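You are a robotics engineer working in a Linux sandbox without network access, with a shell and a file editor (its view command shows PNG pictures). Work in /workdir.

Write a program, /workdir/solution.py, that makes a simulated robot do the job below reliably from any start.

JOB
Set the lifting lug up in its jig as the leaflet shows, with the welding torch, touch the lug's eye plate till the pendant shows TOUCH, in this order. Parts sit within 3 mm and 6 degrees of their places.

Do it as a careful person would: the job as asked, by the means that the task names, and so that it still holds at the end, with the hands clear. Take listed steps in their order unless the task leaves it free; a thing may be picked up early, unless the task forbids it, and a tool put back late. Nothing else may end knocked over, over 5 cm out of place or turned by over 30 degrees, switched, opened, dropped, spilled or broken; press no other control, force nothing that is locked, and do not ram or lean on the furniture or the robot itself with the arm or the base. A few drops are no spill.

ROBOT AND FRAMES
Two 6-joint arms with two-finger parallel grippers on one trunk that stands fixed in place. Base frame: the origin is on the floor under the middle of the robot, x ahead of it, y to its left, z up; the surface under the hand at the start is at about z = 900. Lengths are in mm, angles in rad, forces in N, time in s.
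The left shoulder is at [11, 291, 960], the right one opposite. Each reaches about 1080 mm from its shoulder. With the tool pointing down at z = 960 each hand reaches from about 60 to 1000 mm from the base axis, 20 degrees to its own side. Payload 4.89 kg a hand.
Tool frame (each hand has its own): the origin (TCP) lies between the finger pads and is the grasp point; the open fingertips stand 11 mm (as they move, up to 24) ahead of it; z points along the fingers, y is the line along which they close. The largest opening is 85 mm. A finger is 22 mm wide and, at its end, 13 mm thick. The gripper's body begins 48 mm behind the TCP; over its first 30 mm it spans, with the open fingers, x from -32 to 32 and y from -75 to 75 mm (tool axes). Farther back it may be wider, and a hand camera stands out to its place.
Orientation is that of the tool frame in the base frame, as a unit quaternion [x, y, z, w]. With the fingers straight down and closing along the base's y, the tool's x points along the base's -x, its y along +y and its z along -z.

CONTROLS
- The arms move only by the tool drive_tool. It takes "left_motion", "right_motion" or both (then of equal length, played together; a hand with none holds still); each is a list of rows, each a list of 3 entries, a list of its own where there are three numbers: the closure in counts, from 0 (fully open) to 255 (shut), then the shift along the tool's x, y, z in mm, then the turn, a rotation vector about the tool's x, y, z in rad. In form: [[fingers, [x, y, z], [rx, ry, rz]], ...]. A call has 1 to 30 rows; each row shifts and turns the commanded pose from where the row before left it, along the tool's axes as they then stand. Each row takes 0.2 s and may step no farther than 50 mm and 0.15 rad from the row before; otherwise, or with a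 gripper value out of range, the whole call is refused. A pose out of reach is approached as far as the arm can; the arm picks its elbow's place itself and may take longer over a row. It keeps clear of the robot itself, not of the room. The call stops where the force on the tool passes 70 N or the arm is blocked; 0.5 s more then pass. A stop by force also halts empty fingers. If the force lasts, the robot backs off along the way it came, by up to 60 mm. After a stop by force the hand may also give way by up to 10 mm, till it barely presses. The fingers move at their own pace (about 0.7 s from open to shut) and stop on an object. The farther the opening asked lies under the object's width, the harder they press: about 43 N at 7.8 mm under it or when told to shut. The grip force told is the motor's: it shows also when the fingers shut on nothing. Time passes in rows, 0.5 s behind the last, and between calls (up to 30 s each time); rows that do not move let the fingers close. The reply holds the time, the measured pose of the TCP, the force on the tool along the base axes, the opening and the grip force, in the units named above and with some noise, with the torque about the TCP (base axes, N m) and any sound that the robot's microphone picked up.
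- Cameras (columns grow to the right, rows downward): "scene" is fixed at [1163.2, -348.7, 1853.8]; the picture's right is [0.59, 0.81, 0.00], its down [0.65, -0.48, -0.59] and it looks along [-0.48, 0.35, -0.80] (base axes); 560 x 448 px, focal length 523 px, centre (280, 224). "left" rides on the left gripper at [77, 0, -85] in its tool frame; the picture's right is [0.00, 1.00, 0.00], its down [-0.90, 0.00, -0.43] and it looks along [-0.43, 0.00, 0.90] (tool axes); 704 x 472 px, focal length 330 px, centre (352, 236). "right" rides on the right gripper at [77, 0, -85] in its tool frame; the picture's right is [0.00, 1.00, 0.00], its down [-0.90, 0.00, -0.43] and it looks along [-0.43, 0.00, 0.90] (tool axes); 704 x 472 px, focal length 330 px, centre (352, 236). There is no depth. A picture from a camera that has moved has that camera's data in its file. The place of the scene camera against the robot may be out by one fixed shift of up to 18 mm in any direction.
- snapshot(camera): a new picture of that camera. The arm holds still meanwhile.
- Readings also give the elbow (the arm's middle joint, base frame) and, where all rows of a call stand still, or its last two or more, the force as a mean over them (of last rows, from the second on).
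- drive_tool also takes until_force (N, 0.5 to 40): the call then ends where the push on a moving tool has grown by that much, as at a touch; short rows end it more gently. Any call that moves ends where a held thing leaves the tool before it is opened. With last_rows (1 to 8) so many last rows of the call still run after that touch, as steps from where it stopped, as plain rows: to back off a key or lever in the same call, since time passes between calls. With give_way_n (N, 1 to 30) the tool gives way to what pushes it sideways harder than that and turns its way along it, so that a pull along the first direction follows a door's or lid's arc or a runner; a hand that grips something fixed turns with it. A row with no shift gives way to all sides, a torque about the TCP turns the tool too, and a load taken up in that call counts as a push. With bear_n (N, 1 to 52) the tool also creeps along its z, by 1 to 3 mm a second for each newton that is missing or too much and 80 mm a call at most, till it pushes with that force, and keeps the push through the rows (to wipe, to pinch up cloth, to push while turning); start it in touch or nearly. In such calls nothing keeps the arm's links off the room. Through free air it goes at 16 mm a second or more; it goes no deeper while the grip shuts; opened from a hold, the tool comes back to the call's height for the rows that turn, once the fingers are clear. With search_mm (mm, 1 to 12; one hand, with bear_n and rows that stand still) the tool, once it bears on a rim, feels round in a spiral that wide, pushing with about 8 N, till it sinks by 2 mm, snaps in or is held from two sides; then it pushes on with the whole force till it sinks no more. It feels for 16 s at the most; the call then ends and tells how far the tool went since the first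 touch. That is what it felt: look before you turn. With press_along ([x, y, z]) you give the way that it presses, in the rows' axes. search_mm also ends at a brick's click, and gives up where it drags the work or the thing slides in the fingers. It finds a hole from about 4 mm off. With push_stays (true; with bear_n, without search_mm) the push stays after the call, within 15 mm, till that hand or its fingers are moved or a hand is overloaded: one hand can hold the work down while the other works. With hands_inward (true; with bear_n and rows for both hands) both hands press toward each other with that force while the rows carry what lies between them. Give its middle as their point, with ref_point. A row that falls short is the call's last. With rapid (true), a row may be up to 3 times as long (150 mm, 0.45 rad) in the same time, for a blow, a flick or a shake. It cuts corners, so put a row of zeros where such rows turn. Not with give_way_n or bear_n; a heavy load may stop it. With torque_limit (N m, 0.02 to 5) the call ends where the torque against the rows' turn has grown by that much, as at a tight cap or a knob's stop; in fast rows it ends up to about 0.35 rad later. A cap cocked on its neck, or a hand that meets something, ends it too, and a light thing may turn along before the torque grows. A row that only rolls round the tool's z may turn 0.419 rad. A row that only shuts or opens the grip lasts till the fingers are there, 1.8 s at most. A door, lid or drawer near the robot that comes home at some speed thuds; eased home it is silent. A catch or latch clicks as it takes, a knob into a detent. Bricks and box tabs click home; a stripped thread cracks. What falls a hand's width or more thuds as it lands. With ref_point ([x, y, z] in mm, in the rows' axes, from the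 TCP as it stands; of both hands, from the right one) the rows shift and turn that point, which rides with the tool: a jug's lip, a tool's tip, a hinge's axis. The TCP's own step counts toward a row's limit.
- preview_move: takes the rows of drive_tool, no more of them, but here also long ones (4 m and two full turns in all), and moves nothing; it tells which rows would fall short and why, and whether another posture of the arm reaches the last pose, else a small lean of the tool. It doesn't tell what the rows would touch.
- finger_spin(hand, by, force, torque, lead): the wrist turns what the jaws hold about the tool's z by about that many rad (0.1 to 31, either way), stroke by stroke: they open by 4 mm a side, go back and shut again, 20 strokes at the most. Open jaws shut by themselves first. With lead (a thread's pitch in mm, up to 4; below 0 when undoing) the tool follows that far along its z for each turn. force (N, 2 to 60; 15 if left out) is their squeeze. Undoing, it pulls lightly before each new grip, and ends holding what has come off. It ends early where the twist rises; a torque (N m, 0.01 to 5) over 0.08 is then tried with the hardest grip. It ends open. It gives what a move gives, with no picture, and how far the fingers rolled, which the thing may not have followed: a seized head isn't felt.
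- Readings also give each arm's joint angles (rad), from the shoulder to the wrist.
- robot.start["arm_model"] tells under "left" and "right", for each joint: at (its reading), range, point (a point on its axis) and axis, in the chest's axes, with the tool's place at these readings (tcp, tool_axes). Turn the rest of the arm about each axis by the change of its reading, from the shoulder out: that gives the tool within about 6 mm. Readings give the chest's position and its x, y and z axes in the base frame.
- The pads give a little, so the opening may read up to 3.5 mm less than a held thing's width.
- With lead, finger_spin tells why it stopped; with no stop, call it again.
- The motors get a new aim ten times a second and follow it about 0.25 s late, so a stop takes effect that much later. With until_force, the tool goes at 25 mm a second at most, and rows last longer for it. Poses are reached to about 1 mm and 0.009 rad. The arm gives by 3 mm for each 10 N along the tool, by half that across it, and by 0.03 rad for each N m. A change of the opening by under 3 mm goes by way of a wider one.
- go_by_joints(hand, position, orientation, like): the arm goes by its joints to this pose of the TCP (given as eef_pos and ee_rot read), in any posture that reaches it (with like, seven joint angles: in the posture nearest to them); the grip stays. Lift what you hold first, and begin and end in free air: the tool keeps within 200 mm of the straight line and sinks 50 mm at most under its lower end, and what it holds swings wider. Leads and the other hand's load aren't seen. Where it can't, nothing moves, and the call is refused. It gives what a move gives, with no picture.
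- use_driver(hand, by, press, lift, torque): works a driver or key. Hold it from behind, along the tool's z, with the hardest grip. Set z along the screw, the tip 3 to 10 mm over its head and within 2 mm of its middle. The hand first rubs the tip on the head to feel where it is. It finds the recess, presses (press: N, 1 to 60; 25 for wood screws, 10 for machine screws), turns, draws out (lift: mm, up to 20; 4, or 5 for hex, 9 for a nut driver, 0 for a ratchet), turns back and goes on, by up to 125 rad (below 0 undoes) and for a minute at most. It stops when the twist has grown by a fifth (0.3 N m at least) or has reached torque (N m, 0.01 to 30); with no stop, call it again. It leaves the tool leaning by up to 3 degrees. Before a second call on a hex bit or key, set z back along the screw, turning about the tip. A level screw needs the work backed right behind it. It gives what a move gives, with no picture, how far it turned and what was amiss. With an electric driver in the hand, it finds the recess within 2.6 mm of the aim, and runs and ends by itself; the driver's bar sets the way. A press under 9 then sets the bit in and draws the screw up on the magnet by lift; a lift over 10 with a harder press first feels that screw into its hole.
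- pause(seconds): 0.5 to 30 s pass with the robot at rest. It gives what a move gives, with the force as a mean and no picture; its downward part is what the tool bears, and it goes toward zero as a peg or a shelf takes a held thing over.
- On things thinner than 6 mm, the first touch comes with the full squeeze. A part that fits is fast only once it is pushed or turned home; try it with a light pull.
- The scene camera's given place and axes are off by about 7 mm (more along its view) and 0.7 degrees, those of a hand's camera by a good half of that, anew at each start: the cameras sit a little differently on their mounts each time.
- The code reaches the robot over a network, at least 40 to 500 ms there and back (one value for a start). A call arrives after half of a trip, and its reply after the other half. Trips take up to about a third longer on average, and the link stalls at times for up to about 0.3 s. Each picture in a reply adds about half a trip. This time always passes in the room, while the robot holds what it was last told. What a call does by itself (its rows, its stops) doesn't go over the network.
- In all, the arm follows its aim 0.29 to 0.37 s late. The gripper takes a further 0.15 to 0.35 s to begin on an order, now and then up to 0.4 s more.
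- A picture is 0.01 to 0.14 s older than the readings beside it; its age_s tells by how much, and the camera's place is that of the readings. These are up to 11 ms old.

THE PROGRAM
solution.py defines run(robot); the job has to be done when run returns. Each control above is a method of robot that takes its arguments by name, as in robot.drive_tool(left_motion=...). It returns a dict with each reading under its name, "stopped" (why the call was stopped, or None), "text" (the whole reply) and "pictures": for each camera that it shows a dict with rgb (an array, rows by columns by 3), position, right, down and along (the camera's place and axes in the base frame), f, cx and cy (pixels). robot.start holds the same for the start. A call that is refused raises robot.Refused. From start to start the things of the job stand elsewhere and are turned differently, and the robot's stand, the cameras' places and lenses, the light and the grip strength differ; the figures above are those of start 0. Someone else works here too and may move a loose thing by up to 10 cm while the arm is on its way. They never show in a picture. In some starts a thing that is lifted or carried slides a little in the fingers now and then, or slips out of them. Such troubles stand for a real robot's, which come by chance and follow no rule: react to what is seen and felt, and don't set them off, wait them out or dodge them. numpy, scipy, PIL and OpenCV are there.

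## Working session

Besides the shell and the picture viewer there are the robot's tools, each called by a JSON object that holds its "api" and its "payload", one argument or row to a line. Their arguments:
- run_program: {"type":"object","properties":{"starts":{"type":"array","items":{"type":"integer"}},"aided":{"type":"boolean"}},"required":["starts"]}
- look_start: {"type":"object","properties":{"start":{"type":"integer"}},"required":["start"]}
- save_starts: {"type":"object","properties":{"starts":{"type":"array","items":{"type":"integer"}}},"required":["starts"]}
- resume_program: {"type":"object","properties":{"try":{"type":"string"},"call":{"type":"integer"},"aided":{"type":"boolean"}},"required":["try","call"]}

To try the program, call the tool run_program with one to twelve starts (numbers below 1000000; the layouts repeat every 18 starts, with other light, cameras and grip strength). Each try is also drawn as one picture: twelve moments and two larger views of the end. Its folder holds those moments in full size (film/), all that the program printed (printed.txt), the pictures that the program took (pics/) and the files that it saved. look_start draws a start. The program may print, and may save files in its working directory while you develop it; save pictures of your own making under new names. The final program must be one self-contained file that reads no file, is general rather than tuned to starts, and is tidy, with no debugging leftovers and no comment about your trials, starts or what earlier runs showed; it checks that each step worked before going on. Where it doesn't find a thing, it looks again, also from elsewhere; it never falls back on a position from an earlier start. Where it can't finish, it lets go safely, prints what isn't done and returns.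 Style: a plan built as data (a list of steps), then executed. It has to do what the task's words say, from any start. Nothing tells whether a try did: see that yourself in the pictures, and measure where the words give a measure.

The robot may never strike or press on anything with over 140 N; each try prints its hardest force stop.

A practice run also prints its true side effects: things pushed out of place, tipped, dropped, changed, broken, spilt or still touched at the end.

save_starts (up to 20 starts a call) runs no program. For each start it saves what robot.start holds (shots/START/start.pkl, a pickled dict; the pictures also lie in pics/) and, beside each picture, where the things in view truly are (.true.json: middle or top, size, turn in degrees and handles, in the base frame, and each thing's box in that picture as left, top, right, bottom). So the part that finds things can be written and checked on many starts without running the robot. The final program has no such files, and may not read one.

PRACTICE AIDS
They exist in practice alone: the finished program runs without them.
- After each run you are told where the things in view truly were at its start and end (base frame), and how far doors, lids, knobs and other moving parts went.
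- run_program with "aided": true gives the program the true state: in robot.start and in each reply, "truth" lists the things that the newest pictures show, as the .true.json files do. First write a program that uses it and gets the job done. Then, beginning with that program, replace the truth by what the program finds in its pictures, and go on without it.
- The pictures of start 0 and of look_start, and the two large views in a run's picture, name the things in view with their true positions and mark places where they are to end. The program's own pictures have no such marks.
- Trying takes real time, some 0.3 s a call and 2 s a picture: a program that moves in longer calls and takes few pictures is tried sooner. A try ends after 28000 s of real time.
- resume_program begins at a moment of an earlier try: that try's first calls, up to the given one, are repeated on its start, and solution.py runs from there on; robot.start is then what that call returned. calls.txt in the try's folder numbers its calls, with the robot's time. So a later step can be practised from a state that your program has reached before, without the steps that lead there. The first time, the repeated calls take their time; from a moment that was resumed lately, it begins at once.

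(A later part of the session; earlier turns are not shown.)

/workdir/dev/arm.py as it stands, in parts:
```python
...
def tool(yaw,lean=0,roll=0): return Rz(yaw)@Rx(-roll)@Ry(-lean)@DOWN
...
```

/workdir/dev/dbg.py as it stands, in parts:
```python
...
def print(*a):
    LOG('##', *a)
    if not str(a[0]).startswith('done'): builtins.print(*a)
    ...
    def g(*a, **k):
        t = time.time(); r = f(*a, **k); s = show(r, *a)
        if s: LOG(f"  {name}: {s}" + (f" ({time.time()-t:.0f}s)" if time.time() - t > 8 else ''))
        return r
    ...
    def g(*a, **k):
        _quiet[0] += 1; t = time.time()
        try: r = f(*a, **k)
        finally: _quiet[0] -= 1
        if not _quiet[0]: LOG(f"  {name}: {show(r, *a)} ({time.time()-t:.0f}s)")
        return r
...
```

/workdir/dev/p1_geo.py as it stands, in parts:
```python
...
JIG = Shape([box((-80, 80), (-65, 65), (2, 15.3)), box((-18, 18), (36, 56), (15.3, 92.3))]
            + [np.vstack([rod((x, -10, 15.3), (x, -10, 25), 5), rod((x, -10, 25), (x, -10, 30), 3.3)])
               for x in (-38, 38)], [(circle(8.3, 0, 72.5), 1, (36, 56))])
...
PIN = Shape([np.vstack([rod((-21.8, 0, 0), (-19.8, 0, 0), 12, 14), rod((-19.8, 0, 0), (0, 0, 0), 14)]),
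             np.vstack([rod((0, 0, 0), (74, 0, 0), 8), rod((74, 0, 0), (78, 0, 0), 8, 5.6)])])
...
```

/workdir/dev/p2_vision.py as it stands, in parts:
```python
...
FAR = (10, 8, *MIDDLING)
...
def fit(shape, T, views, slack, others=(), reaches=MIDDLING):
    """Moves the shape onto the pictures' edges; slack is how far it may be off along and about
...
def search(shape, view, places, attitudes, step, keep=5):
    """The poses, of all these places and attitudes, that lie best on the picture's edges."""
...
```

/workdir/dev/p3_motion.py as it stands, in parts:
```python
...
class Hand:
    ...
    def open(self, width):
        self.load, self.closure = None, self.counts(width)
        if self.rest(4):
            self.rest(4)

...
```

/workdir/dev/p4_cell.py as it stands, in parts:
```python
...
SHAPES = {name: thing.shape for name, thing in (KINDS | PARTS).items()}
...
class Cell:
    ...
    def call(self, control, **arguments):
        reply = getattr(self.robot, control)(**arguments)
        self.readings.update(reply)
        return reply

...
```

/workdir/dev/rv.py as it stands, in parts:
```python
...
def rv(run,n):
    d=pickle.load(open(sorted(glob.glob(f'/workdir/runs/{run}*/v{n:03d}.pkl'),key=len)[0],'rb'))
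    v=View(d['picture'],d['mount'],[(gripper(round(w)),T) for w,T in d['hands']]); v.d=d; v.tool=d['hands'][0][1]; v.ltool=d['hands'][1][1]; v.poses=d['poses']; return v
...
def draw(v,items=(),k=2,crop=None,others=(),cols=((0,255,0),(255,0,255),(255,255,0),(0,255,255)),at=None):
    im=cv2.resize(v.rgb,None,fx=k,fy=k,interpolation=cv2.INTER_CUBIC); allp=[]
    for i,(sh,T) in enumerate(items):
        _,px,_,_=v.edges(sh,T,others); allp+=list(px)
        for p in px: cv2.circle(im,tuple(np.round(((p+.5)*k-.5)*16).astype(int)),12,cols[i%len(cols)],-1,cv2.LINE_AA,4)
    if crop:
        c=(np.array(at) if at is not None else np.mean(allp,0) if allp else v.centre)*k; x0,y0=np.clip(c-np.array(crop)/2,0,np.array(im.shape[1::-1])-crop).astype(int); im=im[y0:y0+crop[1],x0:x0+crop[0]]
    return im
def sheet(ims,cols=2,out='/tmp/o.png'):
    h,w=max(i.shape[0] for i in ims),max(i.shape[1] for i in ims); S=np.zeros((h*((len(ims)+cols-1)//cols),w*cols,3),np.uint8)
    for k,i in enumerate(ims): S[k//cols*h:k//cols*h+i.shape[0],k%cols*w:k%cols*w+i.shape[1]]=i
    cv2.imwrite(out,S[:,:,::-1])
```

```bash
cd /workdir; L=runs/038_start429/log.txt; n=$(grep -n "## pin call 250" $L | head -1 | cut -d: -f1); sed -n "$n,\$p" $L | grep -v "refine\|rummage\|settle\|look\|stand_in\|choose_spot\|bear_n" | sed 's/stopped in row \([0-9]*\).*/stop \1/; s/{.until_force.: 4}//' | awk '/^ c[0-9]/{c++; if(c>2) next} !/^ c[0-9]/{c=0} {print}' | head -84 | cut -c1-130; grep -n "calibrate" $L | tail -2
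```

```text
## pin call 250 t642.0 cpu95
 c252 t650.8 r [647.9 -25.9 932.1] y90.6 t29.9 F[-0.3  0.3  0.3] w27.2 {'until_force': 3} stop 18
  examine: True [636.4 -38.2 913.9] y-89.9 t4.4 (20s)
  choose_pin_grasp: 83.0 [-13.    0.   16.3   0.   -0.    0. ] roll -30
  fit PIN v[56] 0.76 d[ 0.   0.1 -0.1  0.   0.1  0.1] -> [636.5 -38.2 913.8] y-89.9 t4.5
 c266 t687.7 r [636.9 -25.6 934.7] y89.9 t4.6 F[-0.4 -0.6  0.5] w39.9 {'until_force': 5}  
  shut: w27.5 F[-0.3  0.3 -0.3]
  fit PIN v[57] 0.78 d[ 0.7 -0.2 -0.5 -0.   0.4 -0.2] -> [502.2 193.5 996.1] y-93.5 t0.3
  fit JIG v[57] 0.72 d[ 0.4  1.4  0.1 -0.1 -0.1 -0. ] -> [437.1  99.8 899.4] y176.6 t0.1
 c279 t716.6 r [449.4 167.3 987.5] y86.5 t29.8 F[0.2 2.2 0.7] w27.5  stop 17
 c281 t720.2 r [449.  166.8 987.8] y86.6 t29.8 F[ 1.3  0.1 -1.3] w27.5  stop 3
  push_pin: None end 0.0 gap 35.3 (27s)
## trouble (push the pin through the eye plate and the post): the pin did not go in
## pin call 290 t739.8 cpu103
 c292 t749.1 r [647.4 -26.9 932.1] y89.9 t30.0 F[-0.3 -0.5  0.1] w27.5 {'until_force': 3} stop 19
  examine: True [630.8 -38.7 913.7] y-89.4 t4.4 (17s)
  choose_pin_grasp: 83.0 [-13.    0.   16.3   0.   -0.    0. ] roll -30
  fit PIN v[61] 0.75 d[-0.   0.2 -0.1  0.   0.1  0. ] -> [631.  -38.6 913.7] y-89.4 t4.5
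 c307 t785.8 r [630.6 -26.4 934.7] y90.6 t4.5 F[-0.1 -0.3 -1. ] w40.0 {'until_force': 5}  
  shut: w27.8 F[ 0.8 -0.2  0.8]
  fit PIN v[62] 0.70 d[ 0.8 -0.2  0.3  0.   1.2 -0.6] -> [502.9 191.7 996. ] y-93.9 t1.2
  fit JIG v[62] 0.54 d[-0.   0.1  0.1 -0.  -0.1  0.8] -> [437.6 101.1 899.5] y177.4 t0.2
 c321 t816.9 r [448.7 162.2 985.8] y87.2 t29.8 F[ 0.1  0.6 -1.8] w27.8  stop 19
 c323 t820.5 r [448.5 162.  985.9] y87.3 t29.8 F[0.6 0.8 0.1] w27.8  stop 2
  push_pin: None end 0.0 gap 31.9 (33s)
## trouble (push the pin through the eye plate and the post): the pin did not go in
## pin call 332 t839.8 cpu110
 c334 t848.8 r [647.5 -26.  932.4] y90.2 t30.2 F[-0.3  0.5 -0.5] w27.8 {'until_force': 3} stop 18
  examine: True [621.5 -38.9 913.6] y-87.2 t4.4 (31s)
  choose_pin_grasp: 83.0 [-13.    0.   16.3   0.   -0.    0. ] roll -30
  fit PIN v[66] 0.74 d[-0.2 -0.2 -0.1  0.   0.1  0.3] -> [621.3 -38.7 913.6] y-86.8 t4.5
 c349 t897.3 r [620.5 -27.3 933.1] y92.8 t4.3 F[-0.4 -0.6 -0.7] w39.6 {'until_force': 5}  
  shut: w27.6 F[0.9 1.  1.1]
  fit PIN v[67] 0.76 d[ 0.5 -0.2 -0.4 -0.  -0.1 -0.3] -> [504.9 192.8 996.2] y-93.9 t0.6
  fit JIG v[67] 0.51 d[ 0.1  1.8  0.1 -0.  -0.1  1.1] -> [437.4  99.4 899.5] y177.7 t0.1
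 c362 t926.7 r [449.4 159.7 986.3] y86.4 t29.8 F[ 0.2  1.1 -0.1] w27.6  stop 20
 c364 t930.4 r [449.  159.1 986.9] y86.7 t29.8 F[ 0.7  0.  -0.7] w27.4  stop 2
  push_pin: None end 0.0 gap 30.2 (38s)
## trouble (push the pin through the eye plate and the post): the pin did not go in
## pin call 373 t950.2 cpu127
 c375 t959.0 r [648.5 -27.1 934.5] y90.2 t30.6 F[-0.6  0.8 -2.5] w27.4 {'until_force': 3} stop 17
  examine: False  (30s)
  fit JIG v[71, 72] 0.41 d[ 0.7  2.1 -0.2  0.  -0.  -0.1] -> [436.8  99.1 899.2] y176.5 t0.0
  find JIG v[73] [0.89, 0.89, 0.7, 0.47, 0.26] [436.   90.3 899.8] y176.5 t0.0 0.5s
  fit JIG v[74, 75] 0.88 d[-0.1  0.4 -0.4 -0.  -0.   0. ] -> [436.1  89.9 899.4] y176.5 t0.0
  changed_places: 12 [[565.0562392523847, -39.76492809772708, 903.8125622605322], [525.0562392523847, 260.2350719022729, 903.81256
  examine: False  (85s)
  examine: False  (78s)
  examine: False  (91s)
  examine: True [573.  -50.2 913.7] y-69.3 t4.4 (31s)
  choose_pin_grasp: 83.0 [-13.    0.   16.3   0.   -0.    0. ] roll 30
  fit PIN v[97] 0.74 d[-0.4 -0.2 -0.1  0.   0.1  0. ] -> [572.7 -49.9 913.6] y-69.3 t4.5
 c452 t1271.2 r [569.4 -39.3 933.9] y110.3 t4.5 F[-0.4  0.3 -0.8] w40.0 {'until_force': 5}  
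  shut: w27.4 F[-0.4 -0.3  0.3]
  fit PIN v[98] 0.69 d[-0.7  0.5  0.2 -0.   0.8  0.2] -> [ 441.6  185.7 1015.9] y-93.2 t1.0
  fit JIG v[98] 0.46 d[ 0.4  1.8 -0.  -0.1 -0.  -0.8] -> [435.6  88.1 899.4] y175.7 t0.1
 c465 t1300.7 r [431.9 158.  985.2] y86.0 t30.4 F[-0.4  0.2 -0.9] w27.4  stop 16
 c467 t1304.3 r [431.7 157.1 985.4] y86.1 t30.4 F[-0.4  0.4 -1.2] w27.4  stop 2
  push_pin: None end 0.0 gap 34.0 (39s)
## trouble (push the pin through the eye plate and the post): the pin did not go in
## pin call 476 t1323.9 cpu336
 c478 t1334.2 r [631.1 -27.  932.2] y89.5 t30.1 F[ 0.3 -0.3  0.7] w27.4 {'until_force': 3} stop 18
  examine: True [671.2 -40.8 913.9] y-99.1 t4.4 (30s)
  choose_pin_grasp: 83.0 [-13.    0.   16.3   0.   -0.    0. ] roll 30
  fit PIN v[102] 0.74 d[-0.1  0.5 -0.   0.   0.1 -0.2] -> [671.6 -40.8 913.9] y-99.3 t4.5
 c493 t1379.7 r [673.1 -29.9 933.8] y80.9 t4.2 F[0.1 0.  0.7] w39.6 {'until_force': 5}  
  shut: w27.9 F[ 0.5 -0.2 -0.6]
  fit PIN v[103] 0.67 d[ 0.2  0.4 -0.3 -0.   1.   0.4] -> [ 442.   185.8 1017.3] y-93.2 t1.2
  fit JIG v[103] 0.40 d[ 1.3  2.3  0.  -0.  -0.  -1.3] -> [434.7  87.7 899.4] y175.2 t0.1
  fit JIG v[104, 105] 0.49 d[ 0.   5.8 -0.1  0.  -0.   0.1] -> [435.7  84.1 899.3] y176.6 t0.0
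  find JIG v[106] [0.89, 0.89, 0.5, 0.41, 0.31] [435.7  81.3 899.8] y176.5 t0.0 0.4s
  fit JIG v[107, 108] 0.89 d[ 0.3  0.4 -0.3 -0.  -0.   0.1] -> [435.3  80.9 899.5] y176.6 t0.0
  fit PAD v[107, 108] 0.74 d[ 0.2  0.1  0.6 -0.  -0.1 -0. ] -> [435.8  90.7 920.1] y176.6 t0.1
  fit EYE v[107, 108] 0.19 d[-0.1 -0.2 -0.   0.2  0.   0.2] -> [435.9  90.9 924. ] y176.8 t0.2
  best EYE v[107, 108] 0.19 d[ 1.6  0.1  0.   0.4  0.2 -0.1] -> [434.1  90.7 927.9] y176.5 t0.4
  fit EYE v[109, 110] 0.23 d[0.8 0.  0.  0.5 0.3 0. ] -> [435.   90.7 924.1] y176.6 t0.5
  fit GUSSET v[107, 108] 0.17 d[ 0.1  0.1 -0.  -0.5 -0.  -0. ] -> [434.9  75.6 924.1] y-93.5 t0.6
  fit GUSSET v[111, 112] 0.18 d[ 0.6  0.2  0.  -2.1  0.1 -0.1] -> [435.1  75.1 924.1] y-93.5 t2.2
  best GUSSET v[111, 112] 0.18 d[ 0.6  0.2  0.  -1.5  0.  -0.1] -> [435.1  75.1 927.9] y-93.5 t1.6
  fit GUSSET v[107, 108] 0.76 d[ 0.2 -0.  -0.  -0.7  0.1  0.1] -> [436.7 105.9 924.1] y86.7 t0.6
  fit PIN v[113] 0.80 d[ 0.1  0.5 -0.1  0.   0.2  0.1] -> [ 441.8  176.2 1017.4] y-93.3 t0.4
  best PIN v[113] 0.80 d[ 0.1  0.6  2.8 -0.   0.3  0.1] -> [ 441.9  176.1 1017.3] y-93.3 t0.4
  fit JIG v[113] 0.61 d[-0.5  1.3  0.  -0.1  0.  -0.1] -> [435.7  79.6 899.5] y176.6 t0.1
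 c525 t1458.8 r [430.2 149.3 985.6] y86.3 t30.0 F[-0.3  0.5 -1.5] w27.7  stop 16
6:  calibrate: 3 mount [ 1.2  0.9 -5.6 -0.1  0.   0.2] level 899.5
18:  calibrate: 5 mount [ 1.   1.5 -5.7 -0.1  0.   0.2] level 899.8
```

```bash
cd /workdir; L=runs/038_start429/log.txt; grep "^ c\(279\|28[0-8]\|32[1-9]\|330\|36[2-9]\|37[01]\) " $L | sed 's/stopped in row \([0-9]*\).*/stop \1/; s/{.until_force.: 4}//; s/{.bear_n.*}/press/' | cut -c1-100; sed -n '190,215p' dev/p1_geo.py | cut -c1-170; for f in runs/03[5-8]_start[34]??/log.txt; do echo -n "${f:5:12}:"; sed -n '/## pin call/,/## torch call/p' $f | grep -c "bear_n" | tr '\n' ' '; done
```

```text
 c279 t716.6 r [449.4 167.3 987.5] y86.5 t29.8 F[0.2 2.2 0.7] w27.5  stop 17
 c280 t718.8 r [449.2 167.1 987.6] y86.4 t29.8 F[-0.1  5.2  0.3] w27.5 press  
 c281 t720.2 r [449.  166.8 987.8] y86.6 t29.8 F[ 1.3  0.1 -1.3] w27.5  stop 3
 c282 t722.4 r [449.  166.7 987.3] y86.5 t29.8 F[ 0.4  3.8 -1.5] w27.5 press  
 c283 t723.8 r [449.  166.4 987.5] y86.3 t30.0 F[ 0.1 -0.2 -1.4] w27.5  stop 2
 c284 t726.0 r [448.9 165.9 987.1] y86.4 t29.8 F[ 0.6  7.1 -2.2] w27.5 press  
 c285 t727.4 r [449.2 165.4 987.2] y86.4 t29.7 F[ 0.4  0.2 -1.2] w27.5  stop 2
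 c286 t729.6 r [448.5 163.8 987.1] y86.3 t30.0 F[ 1.4  4.6 -1.3] w27.5 press  
 c287 t731.0 r [448.5 163.5 986.9] y86.4 t29.9 F[ 1.2 -0.1 -0.9] w27.5  stop 2
 c288 t733.2 r [448.7 162.3 987.6] y86.4 t29.8 F[-0.1  6.2 -0.5] w27.5 press  
 c321 t816.9 r [448.7 162.2 985.8] y87.2 t29.8 F[ 0.1  0.6 -1.8] w27.8  stop 19
 c322 t819.1 r [448.5 162.  986.1] y87.1 t29.7 F[ 0.4  3.6 -1.4] w27.8 press  
 c323 t820.5 r [448.5 162.  985.9] y87.3 t29.8 F[0.6 0.8 0.1] w27.8  stop 2
 c324 t822.7 r [448.6 161.7 986. ] y87.1 t29.7 F[-0.1  4.  -0.7] w27.8 press  
 c325 t824.1 r [448.2 161.5 986.8] y87.2 t29.6 F[-0.3  0.2 -0.5] w27.8  stop 2
 c326 t826.3 r [448.5 161.5 986.1] y87.2 t29.9 F[-0.7  3.7 -0.1] w27.8 press  
 c327 t827.6 r [448.3 161.4 986.2] y87.2 t29.9 F[ 0.7  0.  -1.5] w27.8  stop 2
 c328 t829.8 r [448.5 161.1 986.5] y87.2 t29.9 F[-1.3  4.7 -0.4] w27.8 press  
 c329 t831.2 r [448.3 160.8 986.5] y87.1 t29.9 F[ 0.5  0.6 -1.1] w27.8  stop 2
 c330 t833.4 r [448.2 159.6 986.5] y87.1 t29.9 F[ 0.4  4.9 -0.5] w27.8 press  
 c362 t926.7 r [449.4 159.7 986.3] y86.4 t29.8 F[ 0.2  1.1 -0.1] w27.6  stop 20
 c363 t929.0 r [449.  159.4 986.8] y86.6 t29.8 F[-0.3  3.8  0.4] w27.6 press  
 c364 t930.4 r [449.  159.1 986.9] y86.7 t29.8 F[ 0.7  0.  -0.7] w27.4  stop 2
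 c365 t932.5 r [449.2 158.5 986.7] y86.7 t29.8 F[-0.5  5.2 -0.8] w27.4 press  
 c366 t933.9 r [449.2 158.2 986.9] y86.6 t29.8 F[ 0.3  0.8 -0.5] w27.4  stop 2
 c367 t936.0 r [449.4 158.  986.8] y86.5 t30.0 F[-0.9  3.8 -1.1] w27.4 press  
 c368 t937.4 r [449.2 157.8 987.1] y86.5 t30.0 F[-0.3  0.3  0.3] w27.4  stop 2
 c369 t939.6 r [449.4 157.6 987.2] y86.4 t30.1 F[0.2 5.  0.2] w27.4 press  
 c370 t941.0 r [449.  157.3 987.5] y86.5 t29.9 F[ 0.6 -0.5  0.3] w27.4  stop 2
 c371 t943.2 r [449.1 157.  987.6] y86.4 t29.9 F[ 0.8  3.9 -0.8] w27.4 press  
             box((-12, 12), (-3, 3), (-7.6, 0))], [(circle(8.3, 0, 48), 1, (-3, 3))], step=2)
GUSSET = Shape([prism([(-11.5, 0), (11.5, 0), (11.5, 12), (-1.5, 30), (-11.5, 30)], 1, -2.5, 2.5),
                box((-6, 6), (-2.5, 2.5), (-7.6, 0))], step=1.5)
PIN = Shape([np.vstack([rod((-21.8, 0, 0), (-19.8, 0, 0), 12, 14), rod((-19.8, 0, 0), (0, 0, 0), 14)]),
             np.vstack([rod((0, 0, 0), (74, 0, 0), 8), rod((74, 0, 0), (78, 0, 0), 8, 5.6)])])
BOARD = Shape([box((-130, 130), (-85, 85), (0, 8))]
              + [box((x - 4, x + 4), (-75, -5), (8, 16)) for x in (-95, -45)]
              + [box((23, 87), ys, (8, 26)) for ys in ((34, 44.3), (51.7, 62))]
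              + [box(xs, (32, 64), (8, 22)) for xs in ((-111.5, -101.2), (-94.8, -41.2), (-34.8, -24.5))],
              hidden=[box((50, 80), (y - 4, y + 4), (8, 29)) for y in (-35, -4)], step=4)
PENDANT = Shape([box((-77, 77), (-60, 60), (0, 60))], [(rectangle(60, 17, -4, 6), 2, (0, 67))],
                hidden=[rod((54, 42, 60), (54, 42, 88), 17), rod((-60, 0, 60), (-60, 0, 84), 12),
                        box((-69, 69), (-52, 52), (60, 66))], step=4)
LEAFLET = Shape([prism([(-96, 0), (-93, 0), (56, 263), (53, 265)], 0, -210, 210),
                 box((-210, 210), (-93, 94), (0, 3))]
                + [prism([(-91, 3), (85, 3), (21, 202)], 0, x - 1.5, x + 1.5) for x in (-125, 125)], step=6)
ANGLE = Shape([box((-110, 94), (-79, -3), (0, 9.5)),
               prism([*circle(29, 91, 29, 7, -90, 90), *circle(29, -91, 29, 7, 90, 270)], 1, -3, 3)],
              hidden=[box((-46, -28), (3, 92), (0, 87)), rod((-125, -53, 0), (-125, -53, 43), 13)], step=5)


def along_nozzle(s):
    return np.array([-175.6, 22.7, 0.0]) + s * unit(np.array([-1.0, 1.0, 0.0]))


# The torch lies along x from its handle, with the neck bent toward y.
035_start300:0 035_start301:0 035_start302:0 035_start303:1 035_start304:1 035_start305:1 035_start306:1 035_start307:0 035_start308:0 035_start309:0 035_start310:0 035_start311:0 036_start400:0 036_start401:0 036_start402:0 036_start403:2 037_start404:1 037_start405:0 037_start406:1 037_start407:1 037_start408:1 037_start409:0 037_start410:1 037_start411:1 037_start412:0 037_start413:0 038_start414:0 038_start415:1 038_start416:0 038_start417:0 038_start421:2 038_start424:0 038_start429:35 038_start431:0 
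```

```bash
cd /workdir; cat > /tmp/b.py <<'EOF'
exec(open('/workdir/dev/rv.py').read())
ims=[]
for n in (47,57,62,67,43,74):
    v=rv('038_start429',n); it=[(SHAPES[k],v.poses[k]) for k in ('jig','eye plate') if k in v.poses]
    if v.d['load'][0]: it=[(PIN,v.tool@v.d['load'][0][1])]+it
    ims.append(draw(v,it,1))
sheet(ims,3)
EOF
OMP_NUM_THREADS=1 python3 /tmp/b.py
```

```text
(no output)
```

View /tmp/o.png

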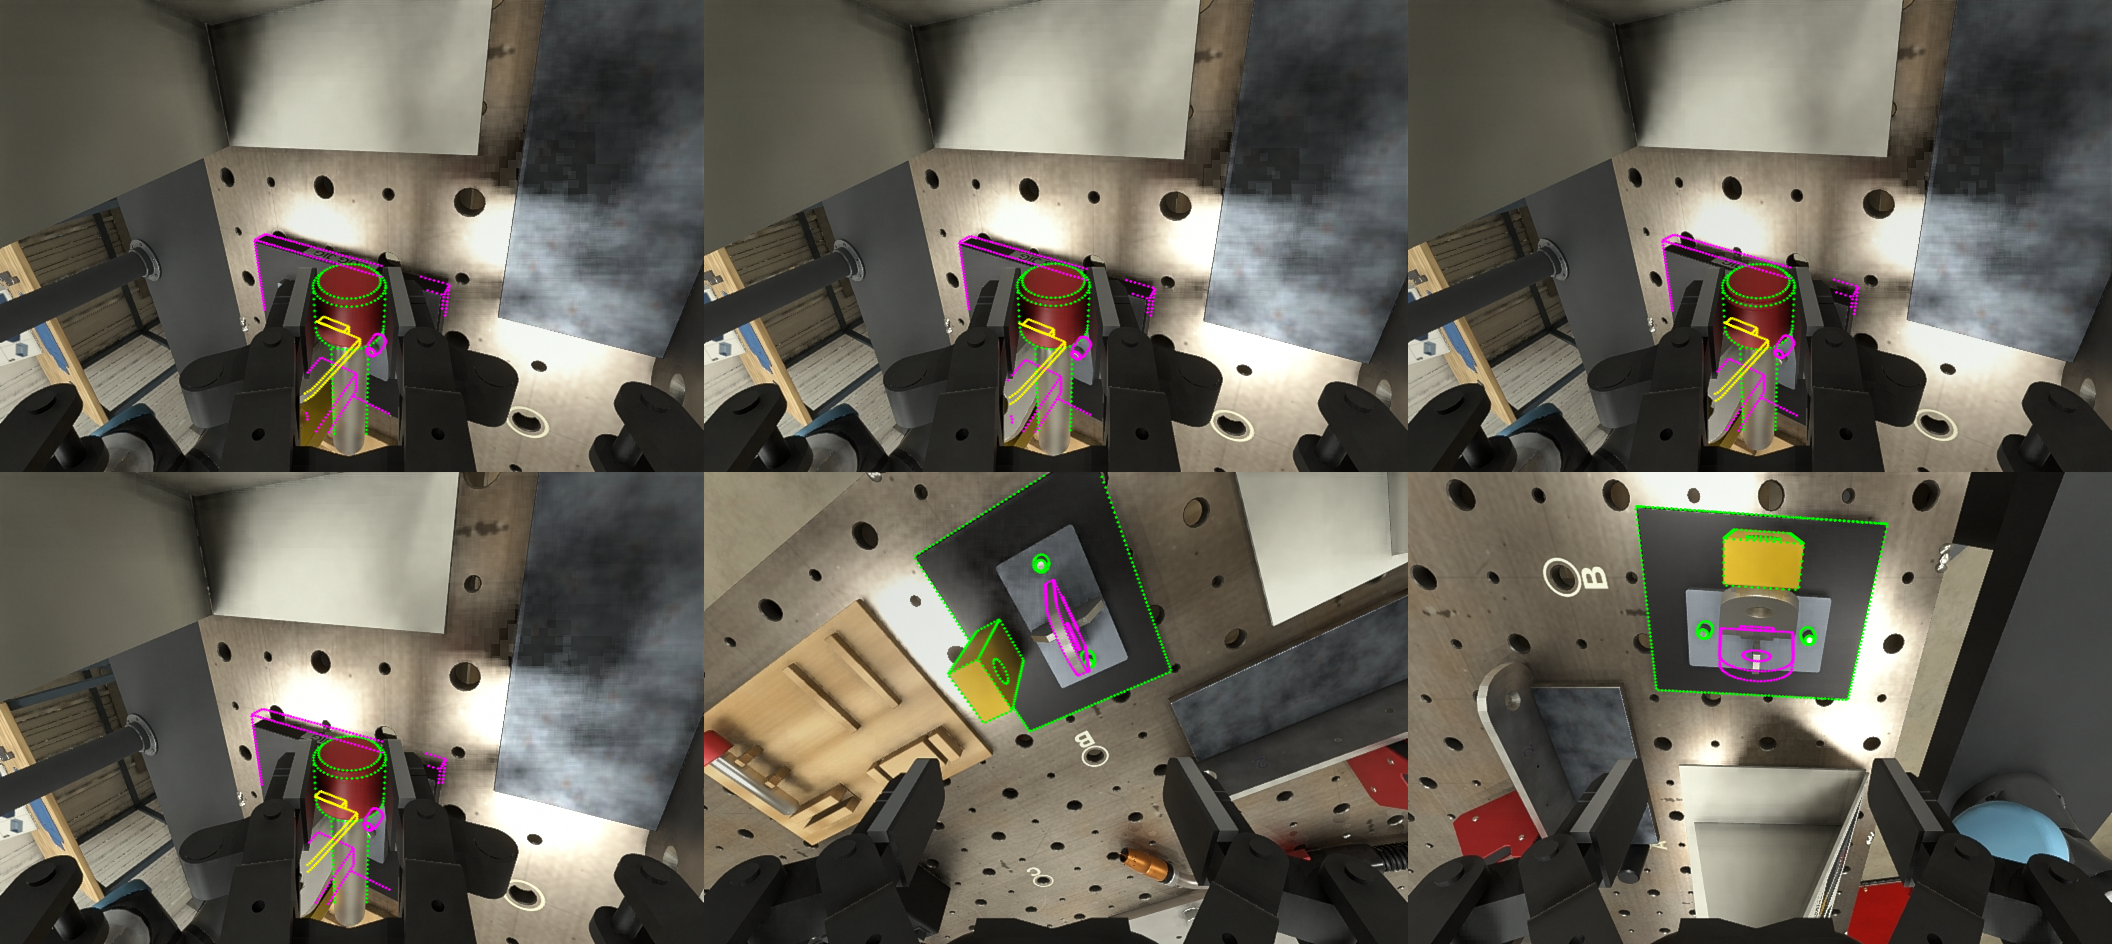

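```bash
cd /workdir; cat > /tmp/c.py <<'EOF'
import re,glob,numpy as np
for f in sorted(glob.glob('/workdir/runs/03[5-8]_start[34]??/log.txt')):
    t=open(f).read(); m=re.search(r'## pin call.*?push_pin: None end ([\d.]+) gap ([-\d.]+)',t,re.S)
    if not m: continue
    s=m.group(0); g=re.findall(r'choose_pin_grasp: 83.0 \[(.*?)\] roll (\S+)',s)[-1]; d=re.findall(r'fit PIN v\[\d+\] ([\d.]+) d\[(.*?)\]',s)[-1]
    rows=re.findall(r' c\d+ t\S+ r \[(.*?)\] y\S+ t\S+ F\[(.*?)\] w(\S+) \{\'(\w+).*?\} (stopped)?',s[s.rfind('fit JIG'):])
    P=[np.array(r[0].split(),float) for r in rows]; end=P[-1]; gap=float(m.group(2))
    print(f[14:26],g[0].split()[4:],g[1],'d',d[1].split()[1:3],d[1].split()[4:],' '.join(f"{'S' if r[4] else 'P' if r[3]=='bear_n' else ''}{gap+np.linalg.norm((p-end)[:2]):.0f}" for r,p in zip(rows,P)).replace("'",""))
EOF
python3 /tmp/c.py | tr -d "'" | cut -c1-150; cat > /tmp/b.py <<'EOF'
exec(open('/workdir/dev/rv.py').read())
ims=[]
for n,m in ((47,52),(52,57),(57,62)):
    v=rv('038_start429',n); held=v.tool@v.d['load'][0][1]
    T,s=fit(PIN,held,[v],(3,0.5,3,0,5,0.5),reaches=FAR)
    ims.append(draw(v,[(PIN,T)],3,(520,720),at=(350,355)))
sheet(ims,3)
EOF
OMP_NUM_THREADS=1 python3 /tmp/b.py
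```

```text
035_start300 [-0., 0.] 0 d [0.2, -1.7] [0.5, 0.7] 1
035_start301 [-0., 0.] 0 d [0., -1.6] [8.6, 0.1] 1 -0
035_start302 [-0., 0.] -20 d [0.1, 0.3] [0.3, 0.1] 0 0 -1
035_start303 [-0., 0.] 30 d [0.6, -0.4] [2.8, 1.2] 22 21
035_start304 [-0., 0.] 0 d [0.2, -0.8] [0.9, 0.] S25 P21 0
035_start305 [-0., 0.] 0 d [0.5, -0.1] [0.1, -0.5] S25 P21 S-0
035_start306 [-0., 0.] 0 d [-0.1, 0.6] [0.5, -0.2] S27 P18 -0
035_start307 [-0., 0.] 0 d [0.1, -0.2] [2., -0.3] -3
035_start308 [-0., 0.] 0 d [0.4, -0.8] [0.7, -0.1] 1 1 -1
035_start309 [-0., 0.] 0 d [-0.2, -0.9] [1., -0.1] 2 -1
035_start311 [-0., 0.] 0 d [-0.2, 1.2] [-0.1, -0.4] 1 -0
036_start400 [-0., 0.] 0 d [0., -0.3] [0.5, 0.2] 1 -0
036_start401 [-0., 0.] 0 d [0.7, 0.3] [0.4, 0.1] 1 -1
036_start402 [-0., 180.] -20 d [0.5, 0.5] [0.4, 0.2] 1 0
036_start403 [40., 0.] -40 d [-0., 0.7] [1.1, 0.1] S26 P24 13
037_start404 [-0., 0.] 0 d [0.6, -0.3] [0.1, 0.3] S26 P19 -0
037_start405 [-0., 0.] 0 d [-0.5, 0.1] [0.2, -0.4] -0
037_start406 [-0., 0.] 0 d [-0.1, 0.1] [0.1, -0.5] S26 P22 1 -0
037_start407 [-0., 0.] 0 d [-0.3, -0.4] [1., -0.1] S26 P21 1 -1
037_start408 [-0., 0.] 0 d [-0.3, -0.3] [0.8, -0.1] S25 P17 1 -0
037_start409 [-0., 0.] 0 d [0.6, -1.] [0.3, -0.2] 2 0
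037_start410 [-0., 0.] -20 d [0.1, -0.6] [0.9, 0.2] S27 P22 0
037_start411 [-0., 0.] -30 d [-0.3, -0.2] [0.5, 0.2] S28 P22 1 0
037_start412 [-0., 0.] 0 d [0.2, -0.7] [3.1, 0.1] 0
037_start413 [-0., 0.] 0 d [-0.3, 0.3] [-0.2, 0.2] 1 -0
038_start414 [-0., 0.] 0 d [0.3, -0.7] [0.3, -0.8] 1 0
038_start415 [-0., 0.] 0 d [0., -0.7] [1.3, -0.1] S13 P6 1 -1
038_start416 [-0., 0.] 0 d [-0.5, 0.7] [0.3, 0.7] 0 0 0 -1
038_start417 [-0., 0.] 0 d [-0.1, 1.1] [0.1, 0.] 0
038_start421 [40., 0.] -40 d [-0.3, 1.5] [-0.6, 0.1] S48 P42 S23 P18 S18 17 16
038_start424 [-0., 0.] 0 d [-0.6, 1.1] [-0.1, -0.2] 0 -0
038_start429 [-0., 0.] -30 d [-0.1, -0.2] [-0.9, -0.2] S73 P72 S72 P72 S70 P69 S68 P67 S67 P66
```

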